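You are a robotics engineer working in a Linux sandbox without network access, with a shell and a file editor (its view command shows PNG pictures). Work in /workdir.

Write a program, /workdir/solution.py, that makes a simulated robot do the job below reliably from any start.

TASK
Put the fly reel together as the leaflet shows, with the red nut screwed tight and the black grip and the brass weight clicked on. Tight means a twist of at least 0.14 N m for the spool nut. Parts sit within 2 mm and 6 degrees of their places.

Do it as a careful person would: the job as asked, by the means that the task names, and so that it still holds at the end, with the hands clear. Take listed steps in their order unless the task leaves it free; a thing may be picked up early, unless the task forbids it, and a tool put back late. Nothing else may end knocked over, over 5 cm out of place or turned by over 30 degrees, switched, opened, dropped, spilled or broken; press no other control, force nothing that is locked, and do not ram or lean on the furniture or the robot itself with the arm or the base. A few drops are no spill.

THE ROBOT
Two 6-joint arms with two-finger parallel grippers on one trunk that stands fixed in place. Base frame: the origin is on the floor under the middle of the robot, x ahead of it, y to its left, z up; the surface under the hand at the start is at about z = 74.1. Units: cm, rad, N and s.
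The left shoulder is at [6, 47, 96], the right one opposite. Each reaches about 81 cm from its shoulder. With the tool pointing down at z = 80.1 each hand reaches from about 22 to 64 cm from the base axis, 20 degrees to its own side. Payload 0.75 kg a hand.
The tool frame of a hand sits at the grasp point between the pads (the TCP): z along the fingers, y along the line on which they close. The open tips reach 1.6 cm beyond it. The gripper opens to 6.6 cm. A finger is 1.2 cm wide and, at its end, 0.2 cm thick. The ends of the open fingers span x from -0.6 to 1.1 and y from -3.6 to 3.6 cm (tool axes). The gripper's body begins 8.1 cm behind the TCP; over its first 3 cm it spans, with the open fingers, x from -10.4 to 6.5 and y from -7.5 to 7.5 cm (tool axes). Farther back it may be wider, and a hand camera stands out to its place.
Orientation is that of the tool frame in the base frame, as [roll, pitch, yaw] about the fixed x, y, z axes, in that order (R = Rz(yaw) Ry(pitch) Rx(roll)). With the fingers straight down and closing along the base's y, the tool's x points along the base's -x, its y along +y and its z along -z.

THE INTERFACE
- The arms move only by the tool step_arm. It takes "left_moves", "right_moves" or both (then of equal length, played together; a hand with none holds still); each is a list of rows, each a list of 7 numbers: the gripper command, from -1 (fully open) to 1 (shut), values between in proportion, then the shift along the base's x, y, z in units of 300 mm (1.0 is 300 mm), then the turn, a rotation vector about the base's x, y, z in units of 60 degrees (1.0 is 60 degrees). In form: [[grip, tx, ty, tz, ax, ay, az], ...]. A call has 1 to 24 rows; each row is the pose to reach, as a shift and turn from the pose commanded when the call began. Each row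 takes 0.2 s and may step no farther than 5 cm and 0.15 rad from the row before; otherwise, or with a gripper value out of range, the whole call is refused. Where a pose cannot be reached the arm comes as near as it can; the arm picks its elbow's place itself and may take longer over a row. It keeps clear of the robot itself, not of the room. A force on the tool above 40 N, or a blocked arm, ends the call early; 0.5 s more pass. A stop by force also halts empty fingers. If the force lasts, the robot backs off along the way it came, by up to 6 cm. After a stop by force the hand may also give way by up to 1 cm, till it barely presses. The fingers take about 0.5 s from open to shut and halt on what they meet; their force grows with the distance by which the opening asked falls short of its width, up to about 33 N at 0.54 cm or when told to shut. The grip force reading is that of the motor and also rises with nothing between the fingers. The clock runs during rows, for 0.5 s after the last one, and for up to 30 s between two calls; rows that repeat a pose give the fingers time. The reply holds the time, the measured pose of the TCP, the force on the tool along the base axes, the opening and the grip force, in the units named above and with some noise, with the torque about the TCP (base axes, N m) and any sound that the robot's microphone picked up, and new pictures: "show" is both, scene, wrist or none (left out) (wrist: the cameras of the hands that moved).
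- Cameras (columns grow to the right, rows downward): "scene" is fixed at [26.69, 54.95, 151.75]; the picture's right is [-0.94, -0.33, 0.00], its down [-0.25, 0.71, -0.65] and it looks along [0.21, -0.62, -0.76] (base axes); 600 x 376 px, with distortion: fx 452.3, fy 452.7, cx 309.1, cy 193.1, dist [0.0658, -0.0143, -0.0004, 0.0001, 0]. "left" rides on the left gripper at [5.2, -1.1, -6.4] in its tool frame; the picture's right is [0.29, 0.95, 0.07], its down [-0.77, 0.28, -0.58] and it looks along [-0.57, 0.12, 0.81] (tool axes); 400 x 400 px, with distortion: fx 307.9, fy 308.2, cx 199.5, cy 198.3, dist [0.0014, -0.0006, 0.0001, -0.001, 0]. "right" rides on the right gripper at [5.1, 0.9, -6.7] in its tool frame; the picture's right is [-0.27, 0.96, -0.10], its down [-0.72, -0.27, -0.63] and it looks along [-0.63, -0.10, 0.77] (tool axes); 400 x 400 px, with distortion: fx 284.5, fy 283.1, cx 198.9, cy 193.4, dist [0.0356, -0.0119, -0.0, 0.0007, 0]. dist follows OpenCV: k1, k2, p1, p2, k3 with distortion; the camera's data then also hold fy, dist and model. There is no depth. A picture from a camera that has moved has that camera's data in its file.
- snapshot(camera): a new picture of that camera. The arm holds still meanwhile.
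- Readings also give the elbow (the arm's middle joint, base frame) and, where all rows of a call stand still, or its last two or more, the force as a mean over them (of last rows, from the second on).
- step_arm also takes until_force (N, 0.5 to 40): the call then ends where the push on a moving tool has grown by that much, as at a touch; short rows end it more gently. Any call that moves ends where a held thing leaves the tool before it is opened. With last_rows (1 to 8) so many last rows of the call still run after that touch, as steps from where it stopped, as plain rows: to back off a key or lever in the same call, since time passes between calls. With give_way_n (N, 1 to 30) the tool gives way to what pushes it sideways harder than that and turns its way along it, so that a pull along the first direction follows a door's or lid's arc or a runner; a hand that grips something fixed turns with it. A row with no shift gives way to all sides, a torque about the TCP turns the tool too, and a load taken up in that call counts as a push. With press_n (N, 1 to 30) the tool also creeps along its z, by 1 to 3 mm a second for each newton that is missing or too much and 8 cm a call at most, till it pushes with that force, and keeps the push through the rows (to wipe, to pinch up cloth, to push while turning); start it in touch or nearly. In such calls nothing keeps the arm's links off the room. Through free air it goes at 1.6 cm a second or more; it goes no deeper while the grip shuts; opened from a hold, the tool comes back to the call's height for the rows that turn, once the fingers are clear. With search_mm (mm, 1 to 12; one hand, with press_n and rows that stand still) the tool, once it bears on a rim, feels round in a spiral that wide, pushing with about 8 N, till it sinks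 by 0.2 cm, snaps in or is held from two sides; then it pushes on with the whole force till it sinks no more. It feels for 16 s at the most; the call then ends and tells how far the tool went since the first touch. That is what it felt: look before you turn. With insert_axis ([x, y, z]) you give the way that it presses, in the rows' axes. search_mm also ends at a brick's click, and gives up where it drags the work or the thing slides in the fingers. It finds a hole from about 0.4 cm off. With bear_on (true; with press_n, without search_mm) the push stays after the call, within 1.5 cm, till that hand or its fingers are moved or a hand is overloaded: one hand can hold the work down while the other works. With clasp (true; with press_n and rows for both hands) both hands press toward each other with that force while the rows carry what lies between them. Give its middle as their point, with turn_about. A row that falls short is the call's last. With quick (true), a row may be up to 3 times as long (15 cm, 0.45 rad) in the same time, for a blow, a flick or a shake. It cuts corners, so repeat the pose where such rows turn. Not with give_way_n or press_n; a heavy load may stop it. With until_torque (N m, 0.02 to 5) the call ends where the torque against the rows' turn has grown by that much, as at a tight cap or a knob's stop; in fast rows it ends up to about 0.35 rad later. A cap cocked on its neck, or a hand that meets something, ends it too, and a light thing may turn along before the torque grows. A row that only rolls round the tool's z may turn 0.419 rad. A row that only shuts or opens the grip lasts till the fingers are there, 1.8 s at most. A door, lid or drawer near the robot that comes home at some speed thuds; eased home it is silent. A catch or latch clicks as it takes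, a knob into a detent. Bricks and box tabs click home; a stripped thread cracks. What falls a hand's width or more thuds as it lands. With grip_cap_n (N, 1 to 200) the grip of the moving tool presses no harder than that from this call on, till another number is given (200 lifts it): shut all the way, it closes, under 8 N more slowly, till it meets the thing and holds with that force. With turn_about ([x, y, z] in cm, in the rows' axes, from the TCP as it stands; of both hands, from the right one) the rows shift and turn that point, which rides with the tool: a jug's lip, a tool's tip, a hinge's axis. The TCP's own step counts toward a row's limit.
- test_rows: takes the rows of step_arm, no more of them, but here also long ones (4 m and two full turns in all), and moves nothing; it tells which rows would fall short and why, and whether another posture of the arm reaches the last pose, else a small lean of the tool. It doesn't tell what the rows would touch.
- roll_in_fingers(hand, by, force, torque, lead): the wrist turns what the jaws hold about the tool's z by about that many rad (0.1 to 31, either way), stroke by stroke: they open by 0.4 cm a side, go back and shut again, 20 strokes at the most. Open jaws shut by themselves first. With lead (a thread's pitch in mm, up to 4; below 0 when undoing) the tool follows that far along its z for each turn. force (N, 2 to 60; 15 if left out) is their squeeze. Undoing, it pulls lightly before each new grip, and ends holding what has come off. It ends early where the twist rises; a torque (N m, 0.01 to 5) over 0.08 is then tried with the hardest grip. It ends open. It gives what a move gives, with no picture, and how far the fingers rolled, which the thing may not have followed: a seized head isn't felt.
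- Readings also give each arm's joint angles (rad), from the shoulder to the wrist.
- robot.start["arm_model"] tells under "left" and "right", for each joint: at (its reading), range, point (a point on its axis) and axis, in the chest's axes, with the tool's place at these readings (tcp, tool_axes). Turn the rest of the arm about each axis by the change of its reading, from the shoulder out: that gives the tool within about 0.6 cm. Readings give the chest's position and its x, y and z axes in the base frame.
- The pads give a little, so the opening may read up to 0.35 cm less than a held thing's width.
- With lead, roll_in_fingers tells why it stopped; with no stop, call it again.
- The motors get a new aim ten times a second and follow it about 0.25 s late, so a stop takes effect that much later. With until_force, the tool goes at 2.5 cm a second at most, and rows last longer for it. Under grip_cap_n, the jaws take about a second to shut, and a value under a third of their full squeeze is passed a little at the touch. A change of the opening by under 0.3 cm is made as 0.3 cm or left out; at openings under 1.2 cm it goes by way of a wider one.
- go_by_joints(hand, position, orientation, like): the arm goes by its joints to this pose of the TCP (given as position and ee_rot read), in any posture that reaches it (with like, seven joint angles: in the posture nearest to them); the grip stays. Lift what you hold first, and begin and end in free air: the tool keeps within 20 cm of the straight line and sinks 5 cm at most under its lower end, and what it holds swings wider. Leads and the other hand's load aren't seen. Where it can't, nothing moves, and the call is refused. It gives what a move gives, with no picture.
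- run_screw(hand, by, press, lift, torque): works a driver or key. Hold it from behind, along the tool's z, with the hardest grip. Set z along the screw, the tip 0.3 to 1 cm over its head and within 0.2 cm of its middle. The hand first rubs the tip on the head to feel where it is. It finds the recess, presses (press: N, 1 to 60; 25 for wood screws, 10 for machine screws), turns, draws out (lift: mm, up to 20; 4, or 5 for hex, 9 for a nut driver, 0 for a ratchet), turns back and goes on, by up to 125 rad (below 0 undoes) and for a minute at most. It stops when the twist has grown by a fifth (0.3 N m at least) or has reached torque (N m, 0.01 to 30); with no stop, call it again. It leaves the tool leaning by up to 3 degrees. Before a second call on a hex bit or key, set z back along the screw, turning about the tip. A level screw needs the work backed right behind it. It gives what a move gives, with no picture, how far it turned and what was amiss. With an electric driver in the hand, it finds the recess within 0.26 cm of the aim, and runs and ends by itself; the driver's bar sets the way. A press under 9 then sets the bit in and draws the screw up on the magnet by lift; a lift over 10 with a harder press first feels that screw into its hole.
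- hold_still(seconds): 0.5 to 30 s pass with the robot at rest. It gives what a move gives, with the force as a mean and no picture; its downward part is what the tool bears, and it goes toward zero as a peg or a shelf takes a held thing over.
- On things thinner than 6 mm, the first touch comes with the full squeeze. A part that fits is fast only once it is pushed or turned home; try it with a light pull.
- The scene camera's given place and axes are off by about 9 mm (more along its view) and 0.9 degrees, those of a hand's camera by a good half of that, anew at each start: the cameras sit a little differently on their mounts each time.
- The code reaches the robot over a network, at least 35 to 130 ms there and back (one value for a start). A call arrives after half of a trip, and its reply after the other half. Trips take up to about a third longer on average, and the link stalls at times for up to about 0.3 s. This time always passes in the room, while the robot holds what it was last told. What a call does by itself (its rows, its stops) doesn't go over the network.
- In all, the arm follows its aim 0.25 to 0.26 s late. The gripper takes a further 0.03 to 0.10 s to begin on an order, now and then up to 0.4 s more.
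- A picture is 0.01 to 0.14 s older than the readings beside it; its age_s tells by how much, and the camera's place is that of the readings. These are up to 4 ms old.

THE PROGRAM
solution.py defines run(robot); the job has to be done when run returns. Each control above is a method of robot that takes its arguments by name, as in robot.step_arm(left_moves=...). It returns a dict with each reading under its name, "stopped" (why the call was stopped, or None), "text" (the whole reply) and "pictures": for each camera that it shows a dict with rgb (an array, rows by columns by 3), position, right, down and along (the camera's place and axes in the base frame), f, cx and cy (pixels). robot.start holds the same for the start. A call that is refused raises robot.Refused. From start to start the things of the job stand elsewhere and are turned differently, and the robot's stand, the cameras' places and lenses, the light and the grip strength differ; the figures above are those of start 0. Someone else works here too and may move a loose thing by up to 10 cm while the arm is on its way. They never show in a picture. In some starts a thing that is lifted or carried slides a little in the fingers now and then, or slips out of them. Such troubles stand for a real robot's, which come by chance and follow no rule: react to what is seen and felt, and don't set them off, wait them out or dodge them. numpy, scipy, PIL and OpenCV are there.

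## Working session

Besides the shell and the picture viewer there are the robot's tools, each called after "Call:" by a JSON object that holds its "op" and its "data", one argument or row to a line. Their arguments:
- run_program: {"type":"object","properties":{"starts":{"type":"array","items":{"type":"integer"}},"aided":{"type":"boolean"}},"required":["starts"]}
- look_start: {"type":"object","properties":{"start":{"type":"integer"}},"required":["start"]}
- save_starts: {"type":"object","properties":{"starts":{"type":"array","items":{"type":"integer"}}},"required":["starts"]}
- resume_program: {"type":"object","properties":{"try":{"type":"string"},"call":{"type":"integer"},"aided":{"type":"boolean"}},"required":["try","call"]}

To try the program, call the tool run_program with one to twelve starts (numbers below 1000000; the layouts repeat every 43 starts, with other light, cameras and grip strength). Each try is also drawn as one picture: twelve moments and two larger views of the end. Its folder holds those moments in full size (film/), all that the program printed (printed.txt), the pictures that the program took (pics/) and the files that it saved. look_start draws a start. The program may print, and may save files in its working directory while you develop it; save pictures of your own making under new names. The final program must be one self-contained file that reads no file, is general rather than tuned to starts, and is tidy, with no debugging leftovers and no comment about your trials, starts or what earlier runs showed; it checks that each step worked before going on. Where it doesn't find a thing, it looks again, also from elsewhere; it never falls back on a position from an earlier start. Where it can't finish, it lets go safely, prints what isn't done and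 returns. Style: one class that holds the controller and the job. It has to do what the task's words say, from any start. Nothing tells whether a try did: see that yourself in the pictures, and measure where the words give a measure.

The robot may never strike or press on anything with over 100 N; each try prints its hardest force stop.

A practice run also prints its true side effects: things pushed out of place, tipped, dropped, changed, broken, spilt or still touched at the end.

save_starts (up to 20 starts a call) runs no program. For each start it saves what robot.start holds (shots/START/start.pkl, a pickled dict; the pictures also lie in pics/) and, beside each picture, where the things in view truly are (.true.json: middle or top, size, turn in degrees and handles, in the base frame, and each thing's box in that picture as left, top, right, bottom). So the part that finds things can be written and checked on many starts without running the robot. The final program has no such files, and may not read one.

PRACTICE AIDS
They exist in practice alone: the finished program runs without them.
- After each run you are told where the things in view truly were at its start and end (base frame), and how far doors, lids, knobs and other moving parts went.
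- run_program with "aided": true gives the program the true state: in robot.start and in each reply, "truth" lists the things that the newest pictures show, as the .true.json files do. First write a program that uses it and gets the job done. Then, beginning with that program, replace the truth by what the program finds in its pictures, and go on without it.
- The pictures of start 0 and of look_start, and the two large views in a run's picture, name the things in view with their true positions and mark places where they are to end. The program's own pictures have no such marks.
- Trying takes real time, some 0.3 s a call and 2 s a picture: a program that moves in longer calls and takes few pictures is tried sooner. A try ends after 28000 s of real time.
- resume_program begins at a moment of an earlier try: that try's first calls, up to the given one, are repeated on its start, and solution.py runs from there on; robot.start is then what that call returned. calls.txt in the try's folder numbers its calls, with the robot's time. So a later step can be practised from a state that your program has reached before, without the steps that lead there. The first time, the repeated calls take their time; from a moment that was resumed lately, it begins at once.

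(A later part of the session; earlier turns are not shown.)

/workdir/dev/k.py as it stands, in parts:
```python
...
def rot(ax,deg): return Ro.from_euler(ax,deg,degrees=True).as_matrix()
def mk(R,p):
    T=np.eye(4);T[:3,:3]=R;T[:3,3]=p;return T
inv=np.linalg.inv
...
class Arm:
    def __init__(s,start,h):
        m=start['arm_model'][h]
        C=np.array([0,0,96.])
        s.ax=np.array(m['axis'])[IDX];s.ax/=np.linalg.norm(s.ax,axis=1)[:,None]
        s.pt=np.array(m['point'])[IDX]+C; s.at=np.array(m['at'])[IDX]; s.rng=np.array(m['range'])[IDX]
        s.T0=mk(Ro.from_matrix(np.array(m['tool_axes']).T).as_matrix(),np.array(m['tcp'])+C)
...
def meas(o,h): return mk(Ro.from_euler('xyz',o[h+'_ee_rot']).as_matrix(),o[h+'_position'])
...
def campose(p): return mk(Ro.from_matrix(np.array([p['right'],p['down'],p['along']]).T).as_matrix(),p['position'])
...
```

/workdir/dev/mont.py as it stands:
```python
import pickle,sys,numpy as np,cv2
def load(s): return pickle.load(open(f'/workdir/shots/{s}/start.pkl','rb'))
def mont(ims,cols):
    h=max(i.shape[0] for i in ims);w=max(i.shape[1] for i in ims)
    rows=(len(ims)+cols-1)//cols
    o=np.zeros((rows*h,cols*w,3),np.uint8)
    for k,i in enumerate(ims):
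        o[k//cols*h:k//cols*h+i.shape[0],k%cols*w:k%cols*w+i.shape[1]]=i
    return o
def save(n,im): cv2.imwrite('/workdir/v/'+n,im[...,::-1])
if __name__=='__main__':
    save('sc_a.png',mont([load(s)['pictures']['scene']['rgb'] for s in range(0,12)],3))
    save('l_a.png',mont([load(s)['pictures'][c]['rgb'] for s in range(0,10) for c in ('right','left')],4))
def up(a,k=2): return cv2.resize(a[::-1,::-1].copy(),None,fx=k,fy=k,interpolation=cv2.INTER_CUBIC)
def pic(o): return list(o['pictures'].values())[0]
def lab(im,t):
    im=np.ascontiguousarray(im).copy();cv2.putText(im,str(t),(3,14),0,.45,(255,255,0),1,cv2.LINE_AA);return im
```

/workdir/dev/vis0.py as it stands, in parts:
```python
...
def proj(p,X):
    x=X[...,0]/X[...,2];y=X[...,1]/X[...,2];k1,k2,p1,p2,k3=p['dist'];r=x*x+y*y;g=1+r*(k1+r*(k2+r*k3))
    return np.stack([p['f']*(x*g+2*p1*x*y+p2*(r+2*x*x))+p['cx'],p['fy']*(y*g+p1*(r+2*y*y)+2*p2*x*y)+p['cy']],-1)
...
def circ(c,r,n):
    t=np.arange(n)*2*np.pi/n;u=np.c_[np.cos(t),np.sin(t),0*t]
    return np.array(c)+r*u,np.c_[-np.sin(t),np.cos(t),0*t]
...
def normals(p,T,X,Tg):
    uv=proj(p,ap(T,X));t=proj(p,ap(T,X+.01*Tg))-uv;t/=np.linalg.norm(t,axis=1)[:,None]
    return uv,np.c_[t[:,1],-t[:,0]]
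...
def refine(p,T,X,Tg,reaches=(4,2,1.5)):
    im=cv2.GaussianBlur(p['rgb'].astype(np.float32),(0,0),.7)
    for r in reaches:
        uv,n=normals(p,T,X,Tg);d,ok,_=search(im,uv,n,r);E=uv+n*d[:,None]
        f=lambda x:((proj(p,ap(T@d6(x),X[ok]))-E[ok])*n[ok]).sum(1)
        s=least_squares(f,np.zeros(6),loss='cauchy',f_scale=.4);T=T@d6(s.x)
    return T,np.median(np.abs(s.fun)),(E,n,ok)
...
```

Call:
{"op": "run_program", "data": {
  "starts": [5],
  "aided": true
}}

```text
start 5: the program ran to its end; ended at 311 s after 146 calls; force stops 0; side effects: none; picture: runs/009_start5/film.png
truly, at the start (base frame, cm): reel frame middle [36.2, -8.0, 77.5], turned -88.0 degrees; cork washer middle [27.6, 7.9, 76.3], turned -78.0 degrees; click gear middle [34.1, 8.7, 76.4], turned -85.0 degrees; ball bearing middle [30.2, 14.2, 75.2], turned -7.0 degrees; line spool middle [41.4, -24.6, 76.7], turned 32.0 degrees; spool nut middle [26.6, -8.1, 75.3], turned -52.0 degrees; crank grip middle [40.9, -33.7, 75.4], turned 83.0 degrees; counterweight middle [29.0, -34.0, 75.2], turned -147.0 degrees; washer rest middle [34.1, 8.7, 75.4], turned 95.0 degrees; rubber work mat middle [35.0, -8.1, 74.5], turned -88.0 degrees; fly reel leaflet middle [60.5, -7.9, 87.6], turned -91.0 degrees
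truly, at the end (base frame, cm): reel frame middle [32.8, -16.4, 77.5], turned -37.0 degrees; cork washer middle [27.6, 7.9, 76.3], turned -78.0 degrees; click gear middle [34.1, 8.7, 76.4], turned -85.0 degrees; ball bearing middle [30.2, 14.2, 75.2], turned -7.0 degrees; line spool middle [41.3, -24.8, 76.7], turned 32.0 degrees; spool nut middle [26.6, -8.3, 75.3], turned -52.0 degrees; crank grip middle [41.2, -33.7, 75.4], turned 5.0 degrees; counterweight middle [28.9, -34.2, 75.2], turned -147.0 degrees; rubber work mat middle [35.0, -8.1, 74.5], turned -88.0 degrees; washer rest middle [34.1, 8.7, 75.4], turned 95.0 degrees; fly reel leaflet middle [60.5, -7.9, 87.6], turned -91.0 degrees
spool nut {'name': 'spool nut', 'centre': [26.6, -8.1, 75.3], 'size': [2.7, 2.7, 1.4], 'yaw': -52.0, 'tilt': 0, 'foot_top_z': [74.6, 76.0]} [-0.03  0.06 -0.01]
2.55 32.5
counterweight {'name': 'counterweight', 'centre': [29.0, -34.0, 75.2], 'size': [1.4, 1.4, 1.2], 'yaw': -147.0, 'tilt': 0, 'foot_top_z': [74.6, 75.8]} [0.1  0.03 0.  ]
1.25 33.2
line spool {'name': 'line spool', 'centre': [41.4, -24.6, 76.7], 'size': [9.4, 9.4, 4.2], 'yaw': 32.0, 'tilt': 0, 'foot_top_z': [74.6, 78.8]} [0.08 0.05 0.02]
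2.96 33.2
crank grip {'name': 'crank grip', 'centre': [40.9, -33.7, 75.4], 'size': [1.8, 1.8, 2.7], 'yaw': 83.0, 'tilt': 86, 'foot_top_z': [74.5, 76.4]} [0.2  0.04 0.04]
0.72
```

```bash
cd /workdir/dev
python3 - <<'E'
from k import *
from mont import *
L=pickle.load(open('/workdir/runs/009_start5/log.pkl','rb'))
I=[i for i,o in enumerate(L) if i and o.get('pictures')]
U=[i for i in I if L[i]['tag']=='under'][::2];H=[i for i in I if L[i]['tag']=='held'];F=[i for i in I if L[i]['tag']=='fingers'];G=[i for i in I if L[i]['tag']=='frame']
save('a.png',mont([lab(up(pic(L[i])['rgb'],1),i) for i in U+[G[1]]+H+[F[6]]+[F[0],F[2],F[4],F[13]]],4))
print([(i,L[i][L[i]['hand']+'_grip_width']) for i in F])
E
```

```text
[(71, 6.61), (72, 5.51), (73, 4.48), (74, 3.5), (75, 2.51), (76, 1.48), (77, 0.0), (78, 3.0), (79, 6.61), (81, 6.61), (82, 5.51), (83, 4.48), (84, 3.5), (85, 2.51), (86, 1.48), (87, 0.0), (88, 3.0), (89, 6.61)]
```

View /workdir/v/a.png

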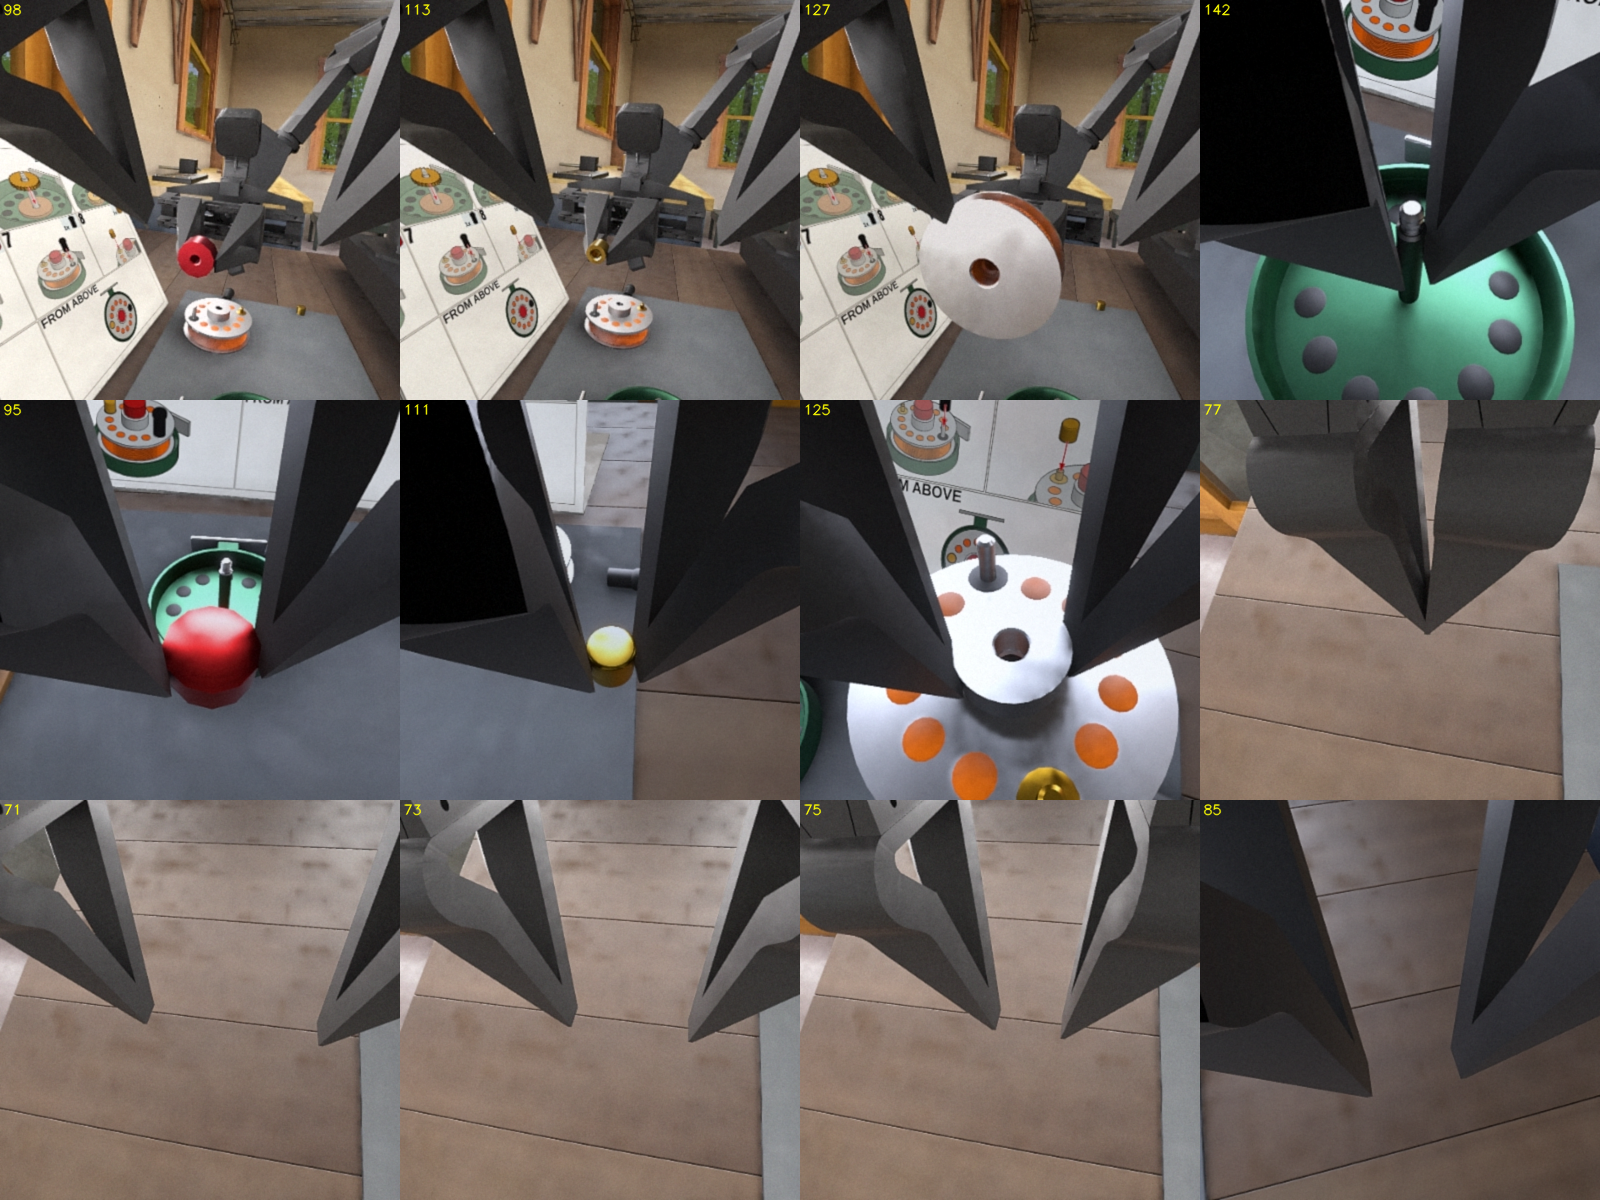

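```bash
cd /workdir/dev; cat > a5.py <<'E'
from vis0 import *
from mont import *
L=pickle.load(open('/workdir/runs/009_start5/log.pkl','rb'))
TR={t['name']:t for t in L[0]['truth']}
def fmodel(R,r,H,ri,ph=0):
    m=[circ([R*np.cos(a),R*np.sin(a),0],r,20) for a in np.radians(np.arange(12)*30+ph)]+[circ([0,0,H],5.3,100),circ([0,0,H],ri,100)]
    return np.vstack([a for a,b in m]),np.vstack([b for a,b in m])
t=TR['reel frame'];Rf=rot('z',t['yaw']);W=mk(Rf,np.r_[t['centre'][:2],75.0]-Rf[:,1]*.75)
def grad(p):
    im=cv2.GaussianBlur(p['rgb'].astype(np.float32),(0,0),1.5);gx=cv2.Sobel(im,-1,1,0)/8;gy=cv2.Sobel(im,-1,0,1)/8
    z=((gx+1j*gy)**2).sum(2);return z/(abs(z)+9)
def coarse(p,T,X,Tg,Z):
    uv,n=normals(p,T,X,Tg);o=(n[:,0]-1j*n[:,1])**2;s=np.arange(-30,31,2)
    U=np.clip(np.round(uv).astype(int)[None,None]+np.stack(np.meshgrid(s,s),-1)[:,:,None],0,399)
    S=(Z[U[...,1],U[...,0]]*o).real.mean(2);j,i=np.unravel_index(S.argmax(),S.shape)
    T=T.copy();T[:2,3]+=np.array([s[i],s[j]])*T[2,3]/p['f'];return S.max(),T
V=[i for i,o in enumerate(L) if i and o['tag']=='reel frame']
if __name__=='__main__':
  for i in V:
    p=pic(L[i]);Z=grad(p);T0=inv(campose(p))@W
    best=max(((coarse(p,T0,*[a[:240] for a in fmodel(R,.55,1,5,ph)],Z),R,ph) for R in np.arange(3.3,4.1,.1) for ph in(0,15)),key=lambda a:a[0][0])
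    (sc,T),R,ph=best
    X,Tg=fmodel(R,.55,1,5,ph);T,r,_=refine(p,T,X[:240],Tg[:240])
    def score(H,rr):
        uv,n=normals(p,T,*circ([0,0,H],rr,100));u=np.clip(np.round(uv).astype(int),0,399);return (Z[u[:,1],u[:,0]]*(n[:,0]-1j*n[:,1])**2).real.mean()
    im=cv2.GaussianBlur(p['rgb'].astype(np.float32),(0,0),.7)
    print(i,round(sc,2),R,ph,r,(campose(p)@T)[:3,3])
E
python3 a5.py
```

```text
28 0.48 3.5 0 0.2508463416707378 [35.425 -7.52  74.126]
29 0.49 3.4 0 0.20235557321860048 [35.744 -7.695 75.203]
30 0.74 3.3 0 0.4775384584564661 [35.885 -7.931 76.16 ]
34 0.64 3.9000000000000004 0 0.6362995531764326 [35.118 -8.673 74.488]
35 0.52 3.8000000000000003 0 0.6176629043132247 [34.943 -8.965 75.188]
36 0.67 3.9000000000000004 0 0.5795207817316368 [35.439 -7.746 74.642]
37 0.6 3.8000000000000003 0 0.5205650071649527 [35.107 -8.196 74.498]
38 0.43 3.9000000000000004 0 0.30397550571999893 [34.935 -8.17  73.72 ]
39 0.49 3.9000000000000004 0 0.4635853420384808 [36.122 -8.859 74.56 ]
```

```bash
cd /workdir/dev; cat > a6.py <<'E'
from a5 import *
ims=[]
for i in (29,30,34,36):
    p=pic(L[i]);Z=grad(p);T0=inv(campose(p))@W
    best=max(((coarse(p,T0,*[a[:240] for a in fmodel(R,.55,1,5,ph)],Z),R,ph) for R in np.arange(3.1,4.1,.1) for ph in range(0,30,3)),key=lambda a:a[0][0])
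    (sc,T),R,ph=best
    X,Tg=fmodel(R,.55,1.4,5,ph);T,r,(E,n,ok)=refine(p,T,X[:240],Tg[:240])
    print(i,sc,R,ph,r)
    im=cv2.resize(p['rgb'],None,fx=2,fy=2,interpolation=cv2.INTER_CUBIC)
    for u in proj(p,ap(T,X)): cv2.circle(im,tuple(np.round(u*2+.5).astype(int)),1,(255,0,0),-1)
    ims.append(im[:500,150:650])
save('a.png',mont(ims,4))
E
python3 a6.py
```

```text
29 0.6640543111215967 3.4000000000000004 27 0.20858686172449198
30 0.7378909013229257 3.3000000000000003 0 0.477543270303182
34 0.6399891933255671 3.900000000000001 0 0.6363481797557894
36 0.6686375126256323 3.900000000000001 0 0.5795242484376236
```

View /workdir/v/a.png

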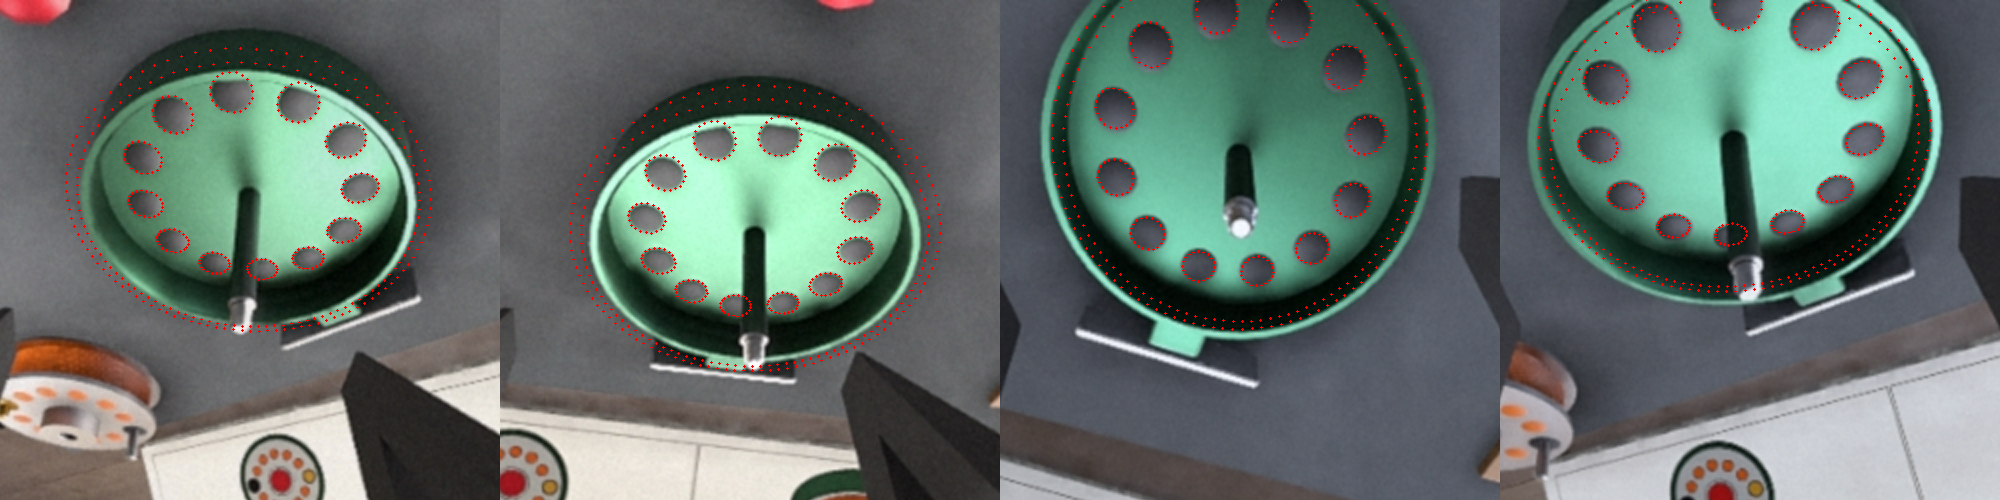

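```bash
mkdir -p /workdir/src; cd /workdir/src; cat > 10_geometry.py <<'E'
# ---------------------------------------------------------------- poses and arm kinematics

def spin(vector):
    return Rotation.from_rotvec(np.asarray(vector, float)).as_matrix()


def spin_of(matrix):
    return Rotation.from_matrix(matrix).as_rotvec()


def about(axis, angle):
    """Rotation matrices about a coordinate axis, for one angle or an array of them."""
    angle = np.asarray(angle, float)
    i, j = (axis + 1) % 3, (axis + 2) % 3
    out = np.zeros(angle.shape + (3, 3))
    out[..., axis, axis] = 1
    out[..., i, i] = out[..., j, j] = np.cos(angle)
    out[..., j, i] = np.sin(angle)
    out[..., i, j] = -np.sin(angle)
    return out


def pose(turn, place=(0, 0, 0)):
    turn, place = np.asarray(turn, float), np.asarray(place, float)
    out = np.zeros(np.broadcast_shapes(turn.shape[:-2], place.shape[:-1]) + (4, 4))
    out[..., :3, :3], out[..., :3, 3], out[..., 3, 3] = turn, place, 1
    return out


def shift(x=0.0, y=0.0, z=0.0):
    return pose(np.eye(3), (x, y, z))


def nudge(six):
    return pose(cv2.Rodrigues(np.array(six[3:], float))[0], six[:3])


def carry(at, points):
    return np.asarray(points, float) @ np.swapaxes(at[..., :3, :3], -1, -2) + at[..., None, :3, 3]


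def point(at, x=0.0, y=0.0, z=0.0):
    return (at @ np.array([x, y, z, 1.0]))[..., :3]


def wrap(angle):
    return (angle + np.pi) % (2 * np.pi) - np.pi


def heading(vector):
    return np.arctan2(vector[..., 1], vector[..., 0])


def hand_turn(yaw, lean):
    """The tool's axes with level jaws; a positive lean puts the fingers ahead and the camera low."""
    return about(2, yaw) @ about(1, np.pi - np.asarray(lean, float))


def read_arm(start, hand):
    """Shoulder and link sizes from the robot's own description of the arm."""
    model = start["arm_model"][hand]
    joints = np.array(model["point"])
    upper = joints[3] - joints[1]
    ahead = np.cross(model["axis"][1], (0, 0, 1))
    return {"shoulder": joints[1] + start["chest position"], "upper": norm(upper),
            "crook": np.arctan2(upper @ ahead, upper[2]) - model["at"][1],
            "fore": norm(joints[5] - joints[3]), "hand": norm(model["tcp"] - joints[5]),
            "range": np.array(model["range"])[[0, 1, 3, 4, 5, 6]]}


def tool_pose(arm, q):
    q = np.moveaxis(np.asarray(q, float), -1, 0)
    waist = about(2, q[0])
    fore = waist @ about(1, q[1] + q[2])
    tool = fore @ about(2, q[3]) @ about(1, q[4]) @ about(2, q[5])
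    upper = waist @ about(1, q[1] + arm["crook"])
    reach = arm["upper"] * upper[..., 2] + arm["fore"] * fore[..., 2] + arm["hand"] * tool[..., 2]
    return pose(tool, arm["shoulder"] + reach)


def joint_angles(arm, tool):
    """Joint angles for tool poses, with the elbow up and the wrist bent down; NaN beyond reach."""
    wrist = tool[..., :3, 3] - arm["hand"] * tool[..., :3, 2] - arm["shoulder"]
    upper, fore, span = arm["upper"], arm["fore"], norm(wrist, axis=-1)
    with np.errstate(invalid="ignore"):
        elbow = np.arccos((span ** 2 - upper ** 2 - fore ** 2) / (2 * upper * fore))
    rise = np.arctan2(fore * np.sin(elbow), upper + fore * np.cos(elbow))
    q = [heading(wrist), np.arccos(wrist[..., 2] / span) - rise - arm["crook"], elbow + arm["crook"]]
    rest = np.swapaxes(about(2, q[0]) @ about(1, q[1] + q[2]), -1, -2) @ tool[..., :3, :3]
    q += [heading(rest[..., 2]), np.arccos(np.clip(rest[..., 2, 2], -1, 1)),
          np.arctan2(rest[..., 2, 1], -rest[..., 2, 0])]
    return np.stack(q, -1)


def leeway(arm, q):
    """How far the joints are from their ends, from a stretched elbow and from a straight wrist."""
    low = np.maximum(arm["range"][:, 0], (-9, -9, arm["crook"] + 0.3, -9, 0.2, -9))
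    room = np.minimum(q - low, arm["range"][:, 1] - q) - (0.1, 0.03, 0, 0.1, 0, 0.08)
    return np.nan_to_num(room.min(-1), nan=-1.0)


def levers(arm, q):
    """The share of the hand's weight that each joint bears, on a scale of about one."""
    q = np.moveaxis(np.asarray(q, float), -1, 0)
    slope = q[1] + q[2]
    ahead = np.sin(slope) * np.cos(q[4]) + np.cos(slope) * np.cos(q[3]) * np.sin(q[4])
    elbow = arm["fore"] * np.sin(slope) + 0.5 * arm["hand"] * ahead
    shoulder = elbow + arm["upper"] * np.sin(q[1] + arm["crook"])
    roll = -np.sin(slope) * np.sin(q[3]) * np.sin(q[4])
    bend = np.cos(slope) * np.sin(q[4]) + np.sin(slope) * np.cos(q[3]) * np.cos(q[4])
    return np.stack([0 * roll, shoulder / 50, elbow / 30, roll, bend, 0 * roll], -1)


def misreading(arm, q, errors):
    """True minus read joint angles: a zero error and a give under the arm's weight."""
    return errors[:6] + errors[6:12] * levers(arm, q)


def trailing(arm, q, way):
    """Read minus commanded joint angles after a move that ended in the given directions."""
    load = levers(arm, q)[..., 1:2] * (0, 1, 0, 0, 0, 0)
    return DROOP + 0.0267 * load - way * (FRICTION + 0.0138 * load)


E
cat > 20_vision.py <<'E'
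# ---------------------------------------------------------------- outlines in pictures

def project(shot, points):
    """Pixels of points given in the camera's axes."""
    depth = np.maximum(points[..., 2], 0.3)
    x, y = np.clip(points[..., 0] / depth, -1.3, 1.3), np.clip(points[..., 1] / depth, -1.3, 1.3)
    k1, k2, p1, p2, k3 = shot["dist"]
    r = x * x + y * y
    gain = 1 + r * (k1 + r * (k2 + r * k3))
    return np.stack([shot["f"] * (x * gain + 2 * p1 * x * y + p2 * (r + 2 * x * x)) + shot["cx"],
                     shot["fy"] * (y * gain + p1 * (r + 2 * y * y) + 2 * p2 * x * y) + shot["cy"]], -1)


def sight_lines(shot, pixels):
    lens = np.array([[shot["f"], 0, shot["cx"]], [0, shot["fy"], shot["cy"]], [0, 0, 1.0]])
    flat = cv2.undistortPoints(np.asarray(pixels, float).reshape(-1, 1, 2), lens, np.array(shot["dist"], float))
    return np.c_[flat[:, 0], np.ones(len(flat))]


def at_pixels(image, pixels):
    whole = np.clip(np.rint(pixels).astype(int), 0, (image.shape[1] - 1, image.shape[0] - 1))
    return image[whole[..., 1], whole[..., 0]]


def edge_field(image, blur, floor):
    """Edge direction as a doubled angle, with a strength that levels off at one."""
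    smooth = cv2.GaussianBlur(image, (0, 0), blur)
    slope = cv2.Sobel(smooth, -1, 1, 0) + 1j * cv2.Sobel(smooth, -1, 0, 1)
    field = (slope ** 2).sum(2) / (8 * (smooth.mean(2) + 60) / 160) ** 2
    return (field / (np.abs(field) + floor ** 2)).astype(np.complex64)


def blocked(points, eye, tubes):
    """Whether the line from each point to the eye passes through one of the tubes."""
    out = np.zeros(len(points), bool)
    way = eye - points
    climb = np.where(np.abs(way[:, 2]) < 1e-6, 1e-6, way[:, 2])
    for x, y, inner, outer, foot, top in tubes:
        ends = np.sort([(foot + 0.02 - points[:, 2]) / climb, (top - 0.02 - points[:, 2]) / climb], axis=0)
        first, last = np.clip(ends, 0, 1)
        start = points[:, :2] - (x, y)
        closest = -(start * way[:, :2]).sum(1) / ((way[:, :2] ** 2).sum(1) + 1e-9)
        near, *far = (norm(start + way[:, :2] * t[:, None], axis=1)
                      for t in (np.clip(closest, first, last), first, last))
        out |= (last > first) & (near < outer - 0.01) & (np.maximum(*far) > inner + 0.01)
    return out


def outline(shape, eye, step):
    """Points and tangents of the edges that show from the eye, all in the part's own axes."""
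    points, tangents, lines = [], [], list(shape.get("lines", ()))
    for x, y, radius, z in shape["rings"]:
        angles = np.linspace(0, 2 * np.pi, max(10, int(2 * np.pi * radius / step)), endpoint=False)
        axes = about(2, angles)
        points.append((x, y, z) + radius * axes[..., 0])
        tangents.append(axes[..., 1])
    for x, y, _, radius, foot, top in shape["tubes"]:
        away = eye[:2] - (x, y)
        if norm(away) > 1.5 * radius and top - foot > 0.55:
            for angle in heading(away) + np.arccos(radius / norm(away)) * np.array([-1, 1]):
                flank = (x + radius * np.cos(angle), y + radius * np.sin(angle))
                lines.append(((*flank, foot + 0.1), (*flank, top - 0.1)))
    for start, end in np.array(lines, float):
        seen = norm(np.cross(end - start, eye - start)) / norm(eye - start)
        points.append(np.linspace(start, end, int(seen / step) + 1))
        tangents.append(np.broadcast_to((end - start) / norm(end - start), points[-1].shape))
    points, tangents = np.vstack(points), np.vstack(tangents)
    shown = ~blocked(points, eye, shape["tubes"] + shape.get("screens", []))
    return points[shown], tangents[shown]


def trace(shot, shape, place, spacing=2.5):
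    """The outline of a part at a pose in the camera's axes: points, pixels and normals in view."""
    points, tangents = outline(shape, inv(place)[:3, 3], spacing * norm(place[:3, 3]) / shot["f"])
    pixels = project(shot, carry(place, points))
    along = project(shot, carry(place, points + 0.01 * tangents)) - pixels
    normals = along[:, ::-1] * (1, -1) / (norm(along, axis=1)[:, None] + 1e-9)
    clear = at_pixels(shot["clear"], pixels)
    return points[clear], pixels[clear], normals[clear], clear.mean() if len(clear) else 0.0


def nearest_edges(shot, pixels, normals, reach):
    """For each pixel the best colour edge across it, and whether there is one."""
    steps = np.arange(-reach - 1, reach + 1.01, 0.5)
    spots = (pixels[:, None] + normals[:, None] * steps[:, None]).astype(np.float32)
    along = (normals[:, None, ::-1] * (1, -1)).astype(np.float32)
    colours = sum(cv2.remap(shot["image"], spots + side * along, None, cv2.INTER_CUBIC,
                            borderMode=cv2.BORDER_REPLICATE) for side in (-1, 0, 1)) / 3
    slope = norm(colours[:, 2:] - colours[:, :-2], axis=2)
    before, peak, after = slope[:, :-2], slope[:, 1:-1], slope[:, 2:]
    merit = np.where((peak >= before) & (peak >= after), np.sqrt(peak) / (1 + (steps[2:-2] / reach) ** 2), 0)
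    best = (np.arange(len(pixels)), merit.argmax(1))
    bend = np.minimum(before[best] - 2 * peak[best] + after[best], -1e-6)
    offset = steps[2:-2][best[1]] + 0.25 * (before[best] - after[best]) / bend
    return pixels + normals * offset[:, None], (merit[best] > 0) & (peak[best] > 2.5)


E
cat > ../dev/g0.py <<'E'
import numpy as np, cv2, pickle, itertools
from numpy.linalg import norm, inv
from scipy.optimize import least_squares
from scipy.spatial.transform import Rotation
np.set_printoptions(precision=3,suppress=True,linewidth=200)
exec(open('/workdir/src/10_geometry.py').read());exec(open('/workdir/src/20_vision.py').read())
from mont import *
from k import meas,campose
E
cd ../dev; cat > a7.py <<'E'
from g0 import *
L=pickle.load(open('/workdir/runs/009_start5/log.pkl','rb'));S=L[0]
TR={t['name']:t for t in S['truth']};H=('left','right')
ARM={h:read_arm(S,h) for h in H};CAM={h:inv(meas(S,h))@campose(S['pictures'][h]) for h in H}
def mkshot(o):
    h=o['hand'];s=dict(pic(o));s['image']=cv2.GaussianBlur(s['rgb'].astype(np.float32),(0,0),.6);s['h']=h
    s['q']=joint_angles(ARM[h],meas(o,h));s['w']=w=o[h+'_grip_width'];m=np.zeros((400,400),np.uint8);m[3:-3,3:-3]=1
    for sg in(-1,1):
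        P=np.array([[x,sg*(w/2+y),z] for x,y,z in[(-.9,-.3,1.9),(.9,-.3,1.9),(.9,.5,1.9),(-2,-.3,-4),(2.7,-.3,-4),(2.7,3,-3),(-2,3,-3)]])
        cv2.fillConvexPoly(m,cv2.convexHull(project(s,carry(inv(CAM[h]),P)).astype(np.int32)),0)
    s['clear']=m>0;s['field']=edge_field(s['image'],1.5,3)*s['clear'];return s
def cam(s,E): e=E[s['h']];a=ARM[s['h']];return tool_pose(a,s['q']+misreading(a,s['q'],e))@CAM[s['h']]@nudge(e[12:])
ring=lambda R,r,z,A:[(R*np.cos(a),R*np.sin(a),r,z) for a in np.radians(A)]
SH={
'reel frame':lambda R=3.65,r=.52,fl=.4,H=1.8,ri=5.0,rs=.4,zs=5.0,rt=.28:dict(rings=ring(R,r,fl,range(0,360,30))+[(0,0,5.3,H),(0,0,ri,H),(0,0,5.3,0),(0,0,rs,zs)],tubes=[(0,0,ri,5.3,0,H),(0,0,0,5.3,0,fl),(0,0,0,rs,fl,zs),(0,0,0,rt,zs,5.8)]),
'line spool':lambda R=3.1,r=.53,z=2.35,rh=1.55,zh=3.55,rb=.45,P=3.6,rp=.27,rw=.65,rw2=.65,z2=3.1,rp2=.25:dict(rings=ring(R,r,z,[30,60,90,120,150,210,240,270,300,330])+[(0,0,4.7,z),(0,0,4.7,0),(0,0,rh,zh),(0,0,rb,zh),(P,0,rw,z),(-P,0,rw2,z),(-P,0,rp2-.05,z2)],tubes=[(0,0,0,4.7,z-.25,z),(0,0,0,4.7,0,.25),(0,0,0,4.1,0,z),(0,0,0,rh,z,zh),(P,0,0,rp,z,4.2),(-P,0,0,rp2,z,z2)]),
'cork washer':lambda R=2.3,r=.45,H=.4:dict(rings=[(0,0,R,H),(0,0,R,0),(0,0,r,H)],tubes=[(0,0,0,R,0,H)]),
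'click gear':lambda R=1.8,r=.5,H=.5:dict(rings=[(0,0,R,H),(0,0,R,0),(0,0,r,H)],tubes=[(0,0,0,R,0,H)]),
'ball bearing':lambda R=.9,r=.45,H=1.2,r2=.6,r3=.72:dict(rings=[(0,0,R,H),(0,0,R,0),(0,0,r,H),(0,0,r2,H),(0,0,r3,H)],tubes=[(0,0,0,R,0,H)]),
'spool nut':lambda R=1.33,H=1.35:dict(rings=[(0,0,R,H),(0,0,R,0)],tubes=[(0,0,0,R,0,H)]),
'counterweight':lambda R=.7,H=1.2,r=.65:dict(rings=[(0,0,r,H),(0,0,R,0)],tubes=[(0,0,0,R,0,H)]),
}
def coarse(s,sh,T):
    _,uv,n,_=trace(s,sh,T,5);o=(n[:,0]-1j*n[:,1])**2;d=np.arange(-24,25,1)
    Sc=(at_pixels(s['field'],uv[None,None]+np.stack(np.meshgrid(d,d),-1)[:,:,None])*o).real.mean(2);j,i=np.unravel_index(Sc.argmax(),Sc.shape)
    T=T.copy();T[:2,3]+=np.array([d[i],d[j]])*T[2,3]/s['f'];return Sc.max(),T
def fit(s,sh,T):
    for r in(5,3,2,1.5):
        X,uv,n,_=trace(s,sh,T);e,ok=nearest_edges(s,uv,n,r)
        f=least_squares(lambda x:((project(s,carry(T@nudge(x),X[ok]))-e[ok])*n[ok]).sum(1),np.zeros(6),loss='cauchy',f_scale=r/4);T=T@nudge(f.x)
    return T
W={}
for n in SH:
    t=TR[n];R=about(2,np.radians(t['yaw']));W[n]=pose(R,np.r_[t['centre'][:2],t['foot_top_z'][0]]-R[:,1]*(.75 if 'frame' in n else 0))
V={n:[mkshot(o) for o in L[1:] if o['tag']==n] for n in list(SH)+['crank grip']}
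SIG=np.r_[[.03]*6,[.01]*6,[.4]*3,[.008]*3]
if __name__=='__main__':
  E={h:np.zeros(18) for h in H};PAR={n:np.array(SH[n].__defaults__) for n in SH}
  def dims(n,Ts=None):
    x0=PAR[n]
    for r in(4,3,2,1.5):
        D=[]
        for k,s in enumerate(V[n]):
            C=inv(cam(s,E));T=C@W[n] if Ts is None else Ts[k];sh=SH[n](*x0)
            X,uv,nn,_=trace(s,sh,T);e,ok=nearest_edges(s,uv,nn,r);X=X[ok];dX=[]
            for j in range(len(x0)):
                x1=x0.copy();x1[j]+=1e-7;X1=outline(SH[n](*x1),inv(T)[:3,3],2.5*norm(T[:3,3])/s['f'])[0]
                d=X1[norm(X[:,None]-X1[None],axis=2).argmin(1)]-X;dX.append(np.where(abs(d)<1e-6,d,0)/1e-7)
            D.append((s,T,X,np.array(dX),e[ok],nn[ok]))
        m=len(x0)
        def res(x): return np.concatenate([((project(s,carry(T@(shift(*x[m:]) if Ts is None else nudge(x[m+6*k:m+6*k+6])),X+np.tensordot(x[:m],dX,1)))-e)*nn).sum(1) for k,(s,T,X,dX,e,nn) in enumerate(D)]+[x[:m]])
        f=least_squares(res,np.zeros(m+(3 if Ts is None else 6*len(D))),loss='cauchy',f_scale=r/3);x0=x0+f.x[:m]
        if Ts is None:W[n]=W[n]@shift(*f.x[m:])
        else:Ts[:]=[T@nudge(f.x[m+6*k:m+6*k+6]) for k,T in enumerate(Ts)]
    PAR[n]=x0;print(n,dict(zip(SH[n].__code__.co_varnames,np.round(x0,3).tolist())),W[n][:3,3],TR[n]['centre'],'%.2f'%np.median(abs(f.fun)))
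  O=[]
  for n in('reel frame','line spool'):
    Ts=[]
    for s in V[n]:
        T=inv(cam(s,E))@W[n];sc,T=max((coarse(s,SH[n](),pose(T[:3,:3],T[:3,3]*k)) for k in(.94,.97,1,1.03,1.06)),key=lambda a:a[0]);Ts.append(fit(s,SH[n](),T))
    dims(n,Ts);O+=[(n,s,T) for s,T in zip(V[n],Ts)]
  def res(x,full=0):
    E={'left':x[:18],'right':x[18:36]};Wn={'reel frame':W['reel frame']@nudge([*x[36:38],0,0,0,x[38]]),'line spool':W['line spool']@nudge([*x[39:42],0,0,x[42]])};r=[]
    for n,s,T in O: D=inv(Wn[n])@cam(s,E)@T;r.append(np.r_[D[:3,3]/.02,spin_of(D[:3,:3])/.002])
    return (np.array(r),E,Wn) if full else np.r_[np.ravel(r),x[:18]/SIG,x[18:36]/SIG,x[36:]/[.04,.04,.01,.04,.04,.2,.01]]
  f=least_squares(res,np.zeros(43));r,E,Wn=res(f.x,1);W.update(Wn);print(r.std(0),f.x[36:])
  for h in H:print(np.degrees(E[h][:12]).round(1),E[h][12:15],np.degrees(E[h][15:]))
  for n in SH:dims(n)
  pickle.dump((E,W,PAR),open('/tmp/a7.pkl','wb'))
E
time python3 a7.py
```

```text
reel frame {'R': 3.697, 'r': 0.586, 'fl': 0.174, 'H': 1.771, 'ri': 5.076, 'rs': 0.387, 'zs': 4.713, 'rt': 0.315} [35.45  -8.026 74.6  ] [36.2, -8.0, 77.5] 0.14
line spool {'R': 3.095, 'r': 0.53, 'z': 2.314, 'rh': 1.6, 'zh': 3.458, 'rb': 0.488, 'P': 3.592, 'rp': 0.292, 'rw': 0.72, 'rw2': 0.734, 'z2': 3.123, 'rp2': 0.245} [ 41.4 -24.6  74.6] [41.4, -24.6, 76.7] 0.10
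[0.831 1.031 0.718 1.149 1.374 0.498] [ 0.018  0.059  0.001 -0.015 -0.016 -0.192  0.009]
[ 1.  -1.9  0.8 -3.9 -0.2  1.6 -0.   0.4  0.  -0.1 -1.6  0. ] [ 0.099 -0.574 -0.851] [ 0.096 -0.067  0.11 ]
[-0.7 -0.4  0.9  1.8 -1.1 -0.9  0.   0.2 -0.1 -0.1  0.1  0. ] [0.128 0.676 0.699] [ 0.246  0.084 -0.041]
reel frame {'R': 3.695, 'r': 0.585, 'fl': 0.178, 'H': 1.779, 'ri': 5.071, 'rs': 0.389, 'zs': 4.719, 'rt': 0.312} [35.511 -8.047 74.605] [36.2, -8.0, 77.5] 0.26
line spool {'R': 3.097, 'r': 0.53, 'z': 2.291, 'rh': 1.601, 'zh': 3.43, 'rb': 0.484, 'P': 3.601, 'rp': 0.289, 'rw': 0.723, 'rw2': 0.735, 'z2': 3.107, 'rp2': 0.235} [ 41.401 -24.623  74.417] [41.4, -24.6, 76.7] 0.33
cork washer {'R': 2.312, 'r': 0.404, 'H': 0.352} [27.611  7.92  76.152] [27.6, 7.9, 76.3] 0.73
click gear {'R': 1.822, 'r': 0.525, 'H': 0.254} [34.095  8.763 76.216] [34.1, 8.7, 76.4] 0.73
ball bearing {'R': 0.874, 'r': 0.502, 'H': 1.106, 'r2': 0.588, 'r3': 0.709} [30.188 14.244 74.609] [30.2, 14.2, 75.2] 0.74
spool nut {'R': 1.326, 'H': 1.189} [26.628 -8.064 74.431] [26.6, -8.1, 75.3] 0.40
counterweight {'R': 0.678, 'H': 1.253, 'r': 0.643} [ 28.955 -33.926  74.266] [29.0, -34.0, 75.2] 0.45
real	0m31.009s
user	0m34.199s
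sys	0m1.997s
```

```bash
cd /workdir/dev; cat > a8.py <<'E'
from a7 import *
E,W,PAR=pickle.load(open('/tmp/a7.pkl','rb'))
ims=[]
for i in(71,75,81,85):
    s=mkshot(L[i]);h=s['h'];C=CAM[h]@nudge(E[h][12:]);print(h,CAM[h][:3,3],C[:3,3])
    im=cv2.resize(s['rgb'],None,fx=2,fy=2,interpolation=cv2.INTER_CUBIC);im=np.clip(im*1.4,0,255).astype(np.uint8)
    for CC,col in((C,(255,0,0)),(CAM[h],(0,255,0))):
      for sg in(-1,1):
        P=np.array([[x,sg*(s['w']/2),z] for x,z in[(-.6,0),(-.6,1.6),(.6,1.6),(1.1,0)]])
        cv2.polylines(im,[np.round(project(s,carry(inv(CC),P))*2+.5).astype(np.int32)],0,col,1)
    ims.append(im[150:550])
save('a.png',mont(ims,2))
E
python3 a8.py
```

```text
left [ 5.592 -0.871 -6.504] [ 6.569 -1.016 -6.8  ]
left [ 5.592 -0.871 -6.504] [ 6.569 -1.016 -6.8  ]
right [ 4.851  1.133 -6.278] [ 3.884  1.069 -6.127]
right [ 4.851  1.133 -6.278] [ 3.884  1.069 -6.127]
```

View /workdir/v/a.png

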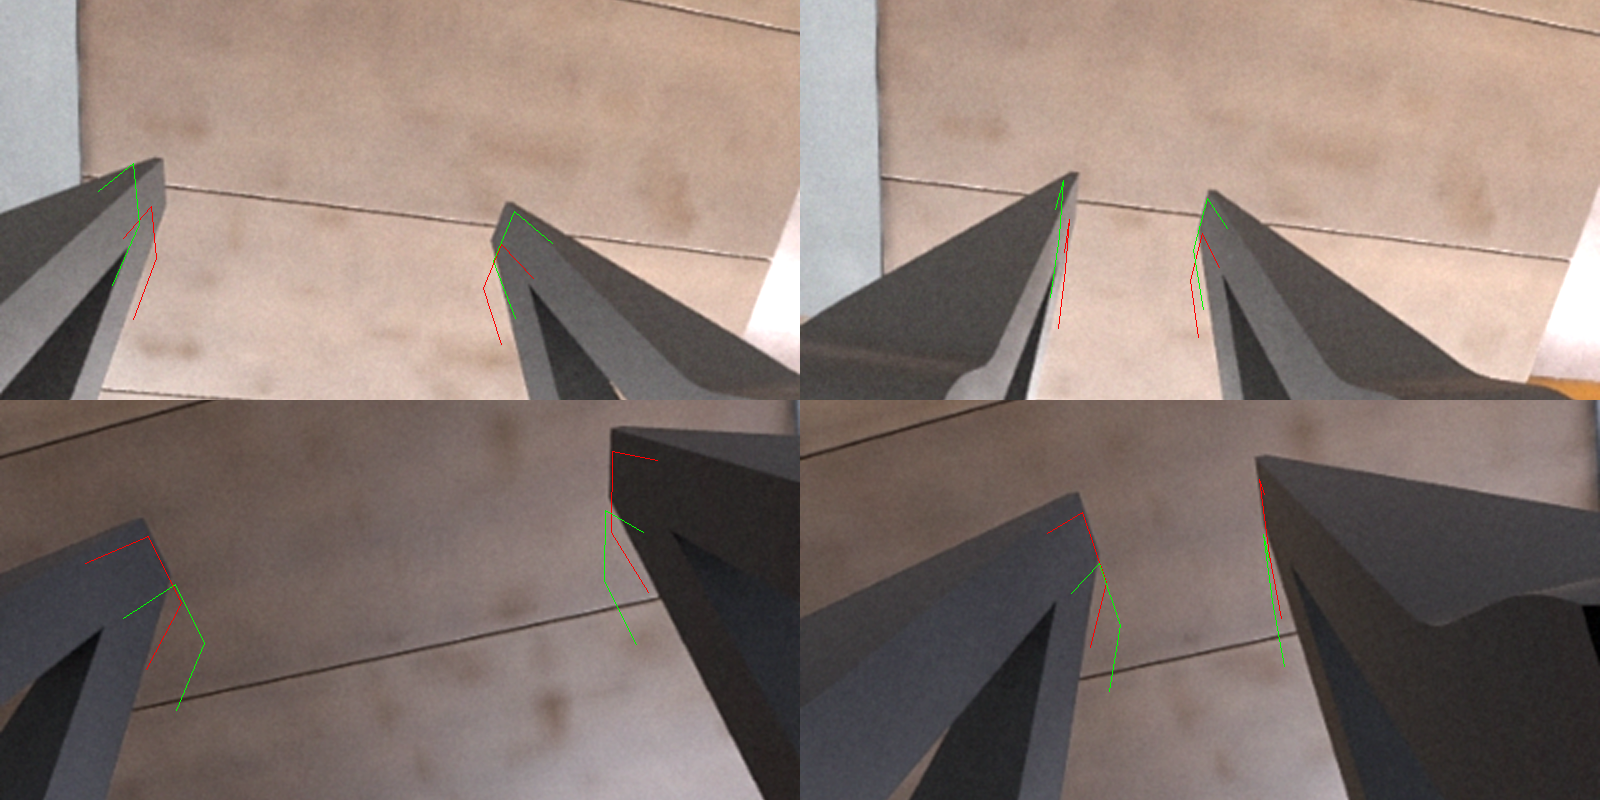

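```bash
cd /workdir/dev; cat > a9.py <<'E'
from g0 import *
def lines(P,w):
    x0,x1,y0,z0,xB,yB,xC,yC,yt=P;o=[]
    for sg in(-1,1):
        f=lambda x,y,z:(x,sg*(w/2+y),z)
        for a,b,n,l,h in((f(x0,y0,z0),f(x1,y0,z0),8,.12,.8),(f(x0,y0,z0),f(xB,yB,-3),25,.04,1),(f(x1,yt,z0),f(xC,yC,-1),25,.04,1)):
            a,b=np.array(a),np.array(b);t=np.linspace(l,h,n)[:,None];o.append(np.c_[a+t*(b-a),0*t+(b-a)])
    o=np.vstack(o);return o[:,:3],o[:,3:]
def mk(o):
    s=dict(pic(o));s['image']=cv2.GaussianBlur(s['rgb'].astype(np.float32),(0,0),.6);s['w']=o[o['hand']+'_grip_width'];return s
def obs(s,C,P,r):
    X,T=lines(P,s['w']);uv=project(s,carry(inv(C),X));t=project(s,carry(inv(C),X+.001*T))-uv;n=t[:,::-1]*(1,-1)/norm(t,axis=1)[:,None]
    e,ok=nearest_edges(s,uv,n,r);ok&=(uv>3).all(1)&(uv<396).all(1);return e,n,ok
sets=[]
for st,t,r in((4,(-.05,-.2,0),(-.46,.04,.04)),(1,(-.51,.02,.33),(.28,.34,.05))):
    L=pickle.load(open(f'/workdir/runs/005_start{st}/log.pkl','rb'));h='right'
    cams=[inv(meas(o,h))@campose(pic(o)) for o in L[96:]]
    C=nudge(np.r_[t,np.radians(r)])@pose(Rotation.from_matrix([c[:3,:3] for c in cams]).mean().as_matrix(),np.mean([c[:3,3] for c in cams],0))
    sets.append((C,[mk(o) for o in L[96::2]]))
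for C,S in sets:
    P=np.array([-.35,.85,0,1.6,-1.2,.05,1.4,1.2,.2])
    for r in(25,15,8,4,2,2):
        O=[obs(s,C,P,r) for s in S]
        f=least_squares(lambda P:np.concatenate([((project(s,carry(inv(C),lines(P,s['w'])[0]))-e)*n).sum(1)[ok] for s,(e,n,ok) in zip(S,O)]+[.3*(P-[-.35,.85,0,1.6,-1.2,.05,1.4,1.2,.2])]),P,loss='cauchy',f_scale=r/4);P=f.x
    print(P,np.median(abs(f.fun)),C[:3,3])
L=pickle.load(open('/workdir/runs/009_start5/log.pkl','rb'))
for h,I,d in(('left',(71,72,73,74,29,30,7,8),(0,-.2,0)),('right',(81,82,83,34,35,36,37),(-.97,-.06,.15))):
    sets.append((shift(*d)@inv(meas(L[0],h))@campose(L[0]['pictures'][h]),[mk(L[i]) for i in I]))
x=np.r_[P,np.zeros(24)]
for r in(15,8,4,2,2):
    Cs=lambda x:[nudge(x[9+6*k:15+6*k])@sets[k][0] for k in range(4)]
    O=[[obs(s,C,x[:9],r) for s in S] for C,(_,S) in zip(Cs(x),sets)]
    def res(x): return np.concatenate([((project(s,carry(inv(C),lines(x[:9],s['w'])[0]))-e)*n).sum(1)[ok] for C,(_,S),OO in zip(Cs(x),sets,O) for s,(e,n,ok) in zip(S,OO)]+[x[9:]/np.r_[[.03,.03,.08,.003,.003,.03]*2,[1,1,1,.03,.03,.03]*2]]*30)
    f=least_squares(res,x,loss='cauchy',f_scale=r/4);x=f.x
print(x[:9],np.median(abs(f.fun)));print(x[9:].reshape(4,6)*[1,1,1,57,57,57])
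ims=[]
for C,(_,S) in zip(Cs(x),sets):
    s=S[2];im=np.clip(s['rgb']*1.4,0,255).astype(np.uint8)
    for u in project(s,carry(inv(C),lines(x[:9],s['w'])[0])):cv2.circle(im,tuple(np.round(u).astype(int)),0,(255,0,0),-1)
    ims.append(im)
save('a.png',mont(ims,4))
E
python3 a9.py
```

```text
[-0.238  0.703  0.044  1.68  -1.984  0.54   1.248  1.551  0.387] 0.07735729114195965 [ 5.329  1.173 -6.492]
[-0.199  0.733  0.014  1.672 -1.952  0.514  1.255  1.58   0.38 ] 0.08384536216207385 [ 4.994  1.629 -6.316]
[-0.205  0.799  0.024  1.671 -1.861  0.476  1.343  1.346  0.195] 0.10319892659229313
[[-0.003 -0.005  0.037 -0.003  0.01   0.196]
 [ 0.003  0.008 -0.026  0.    -0.009  0.309]
 [ 0.354  0.284 -0.222 -0.146 -0.417  2.303]
 [-0.014  0.023 -0.091 -0.14   0.203  0.07 ]]
```

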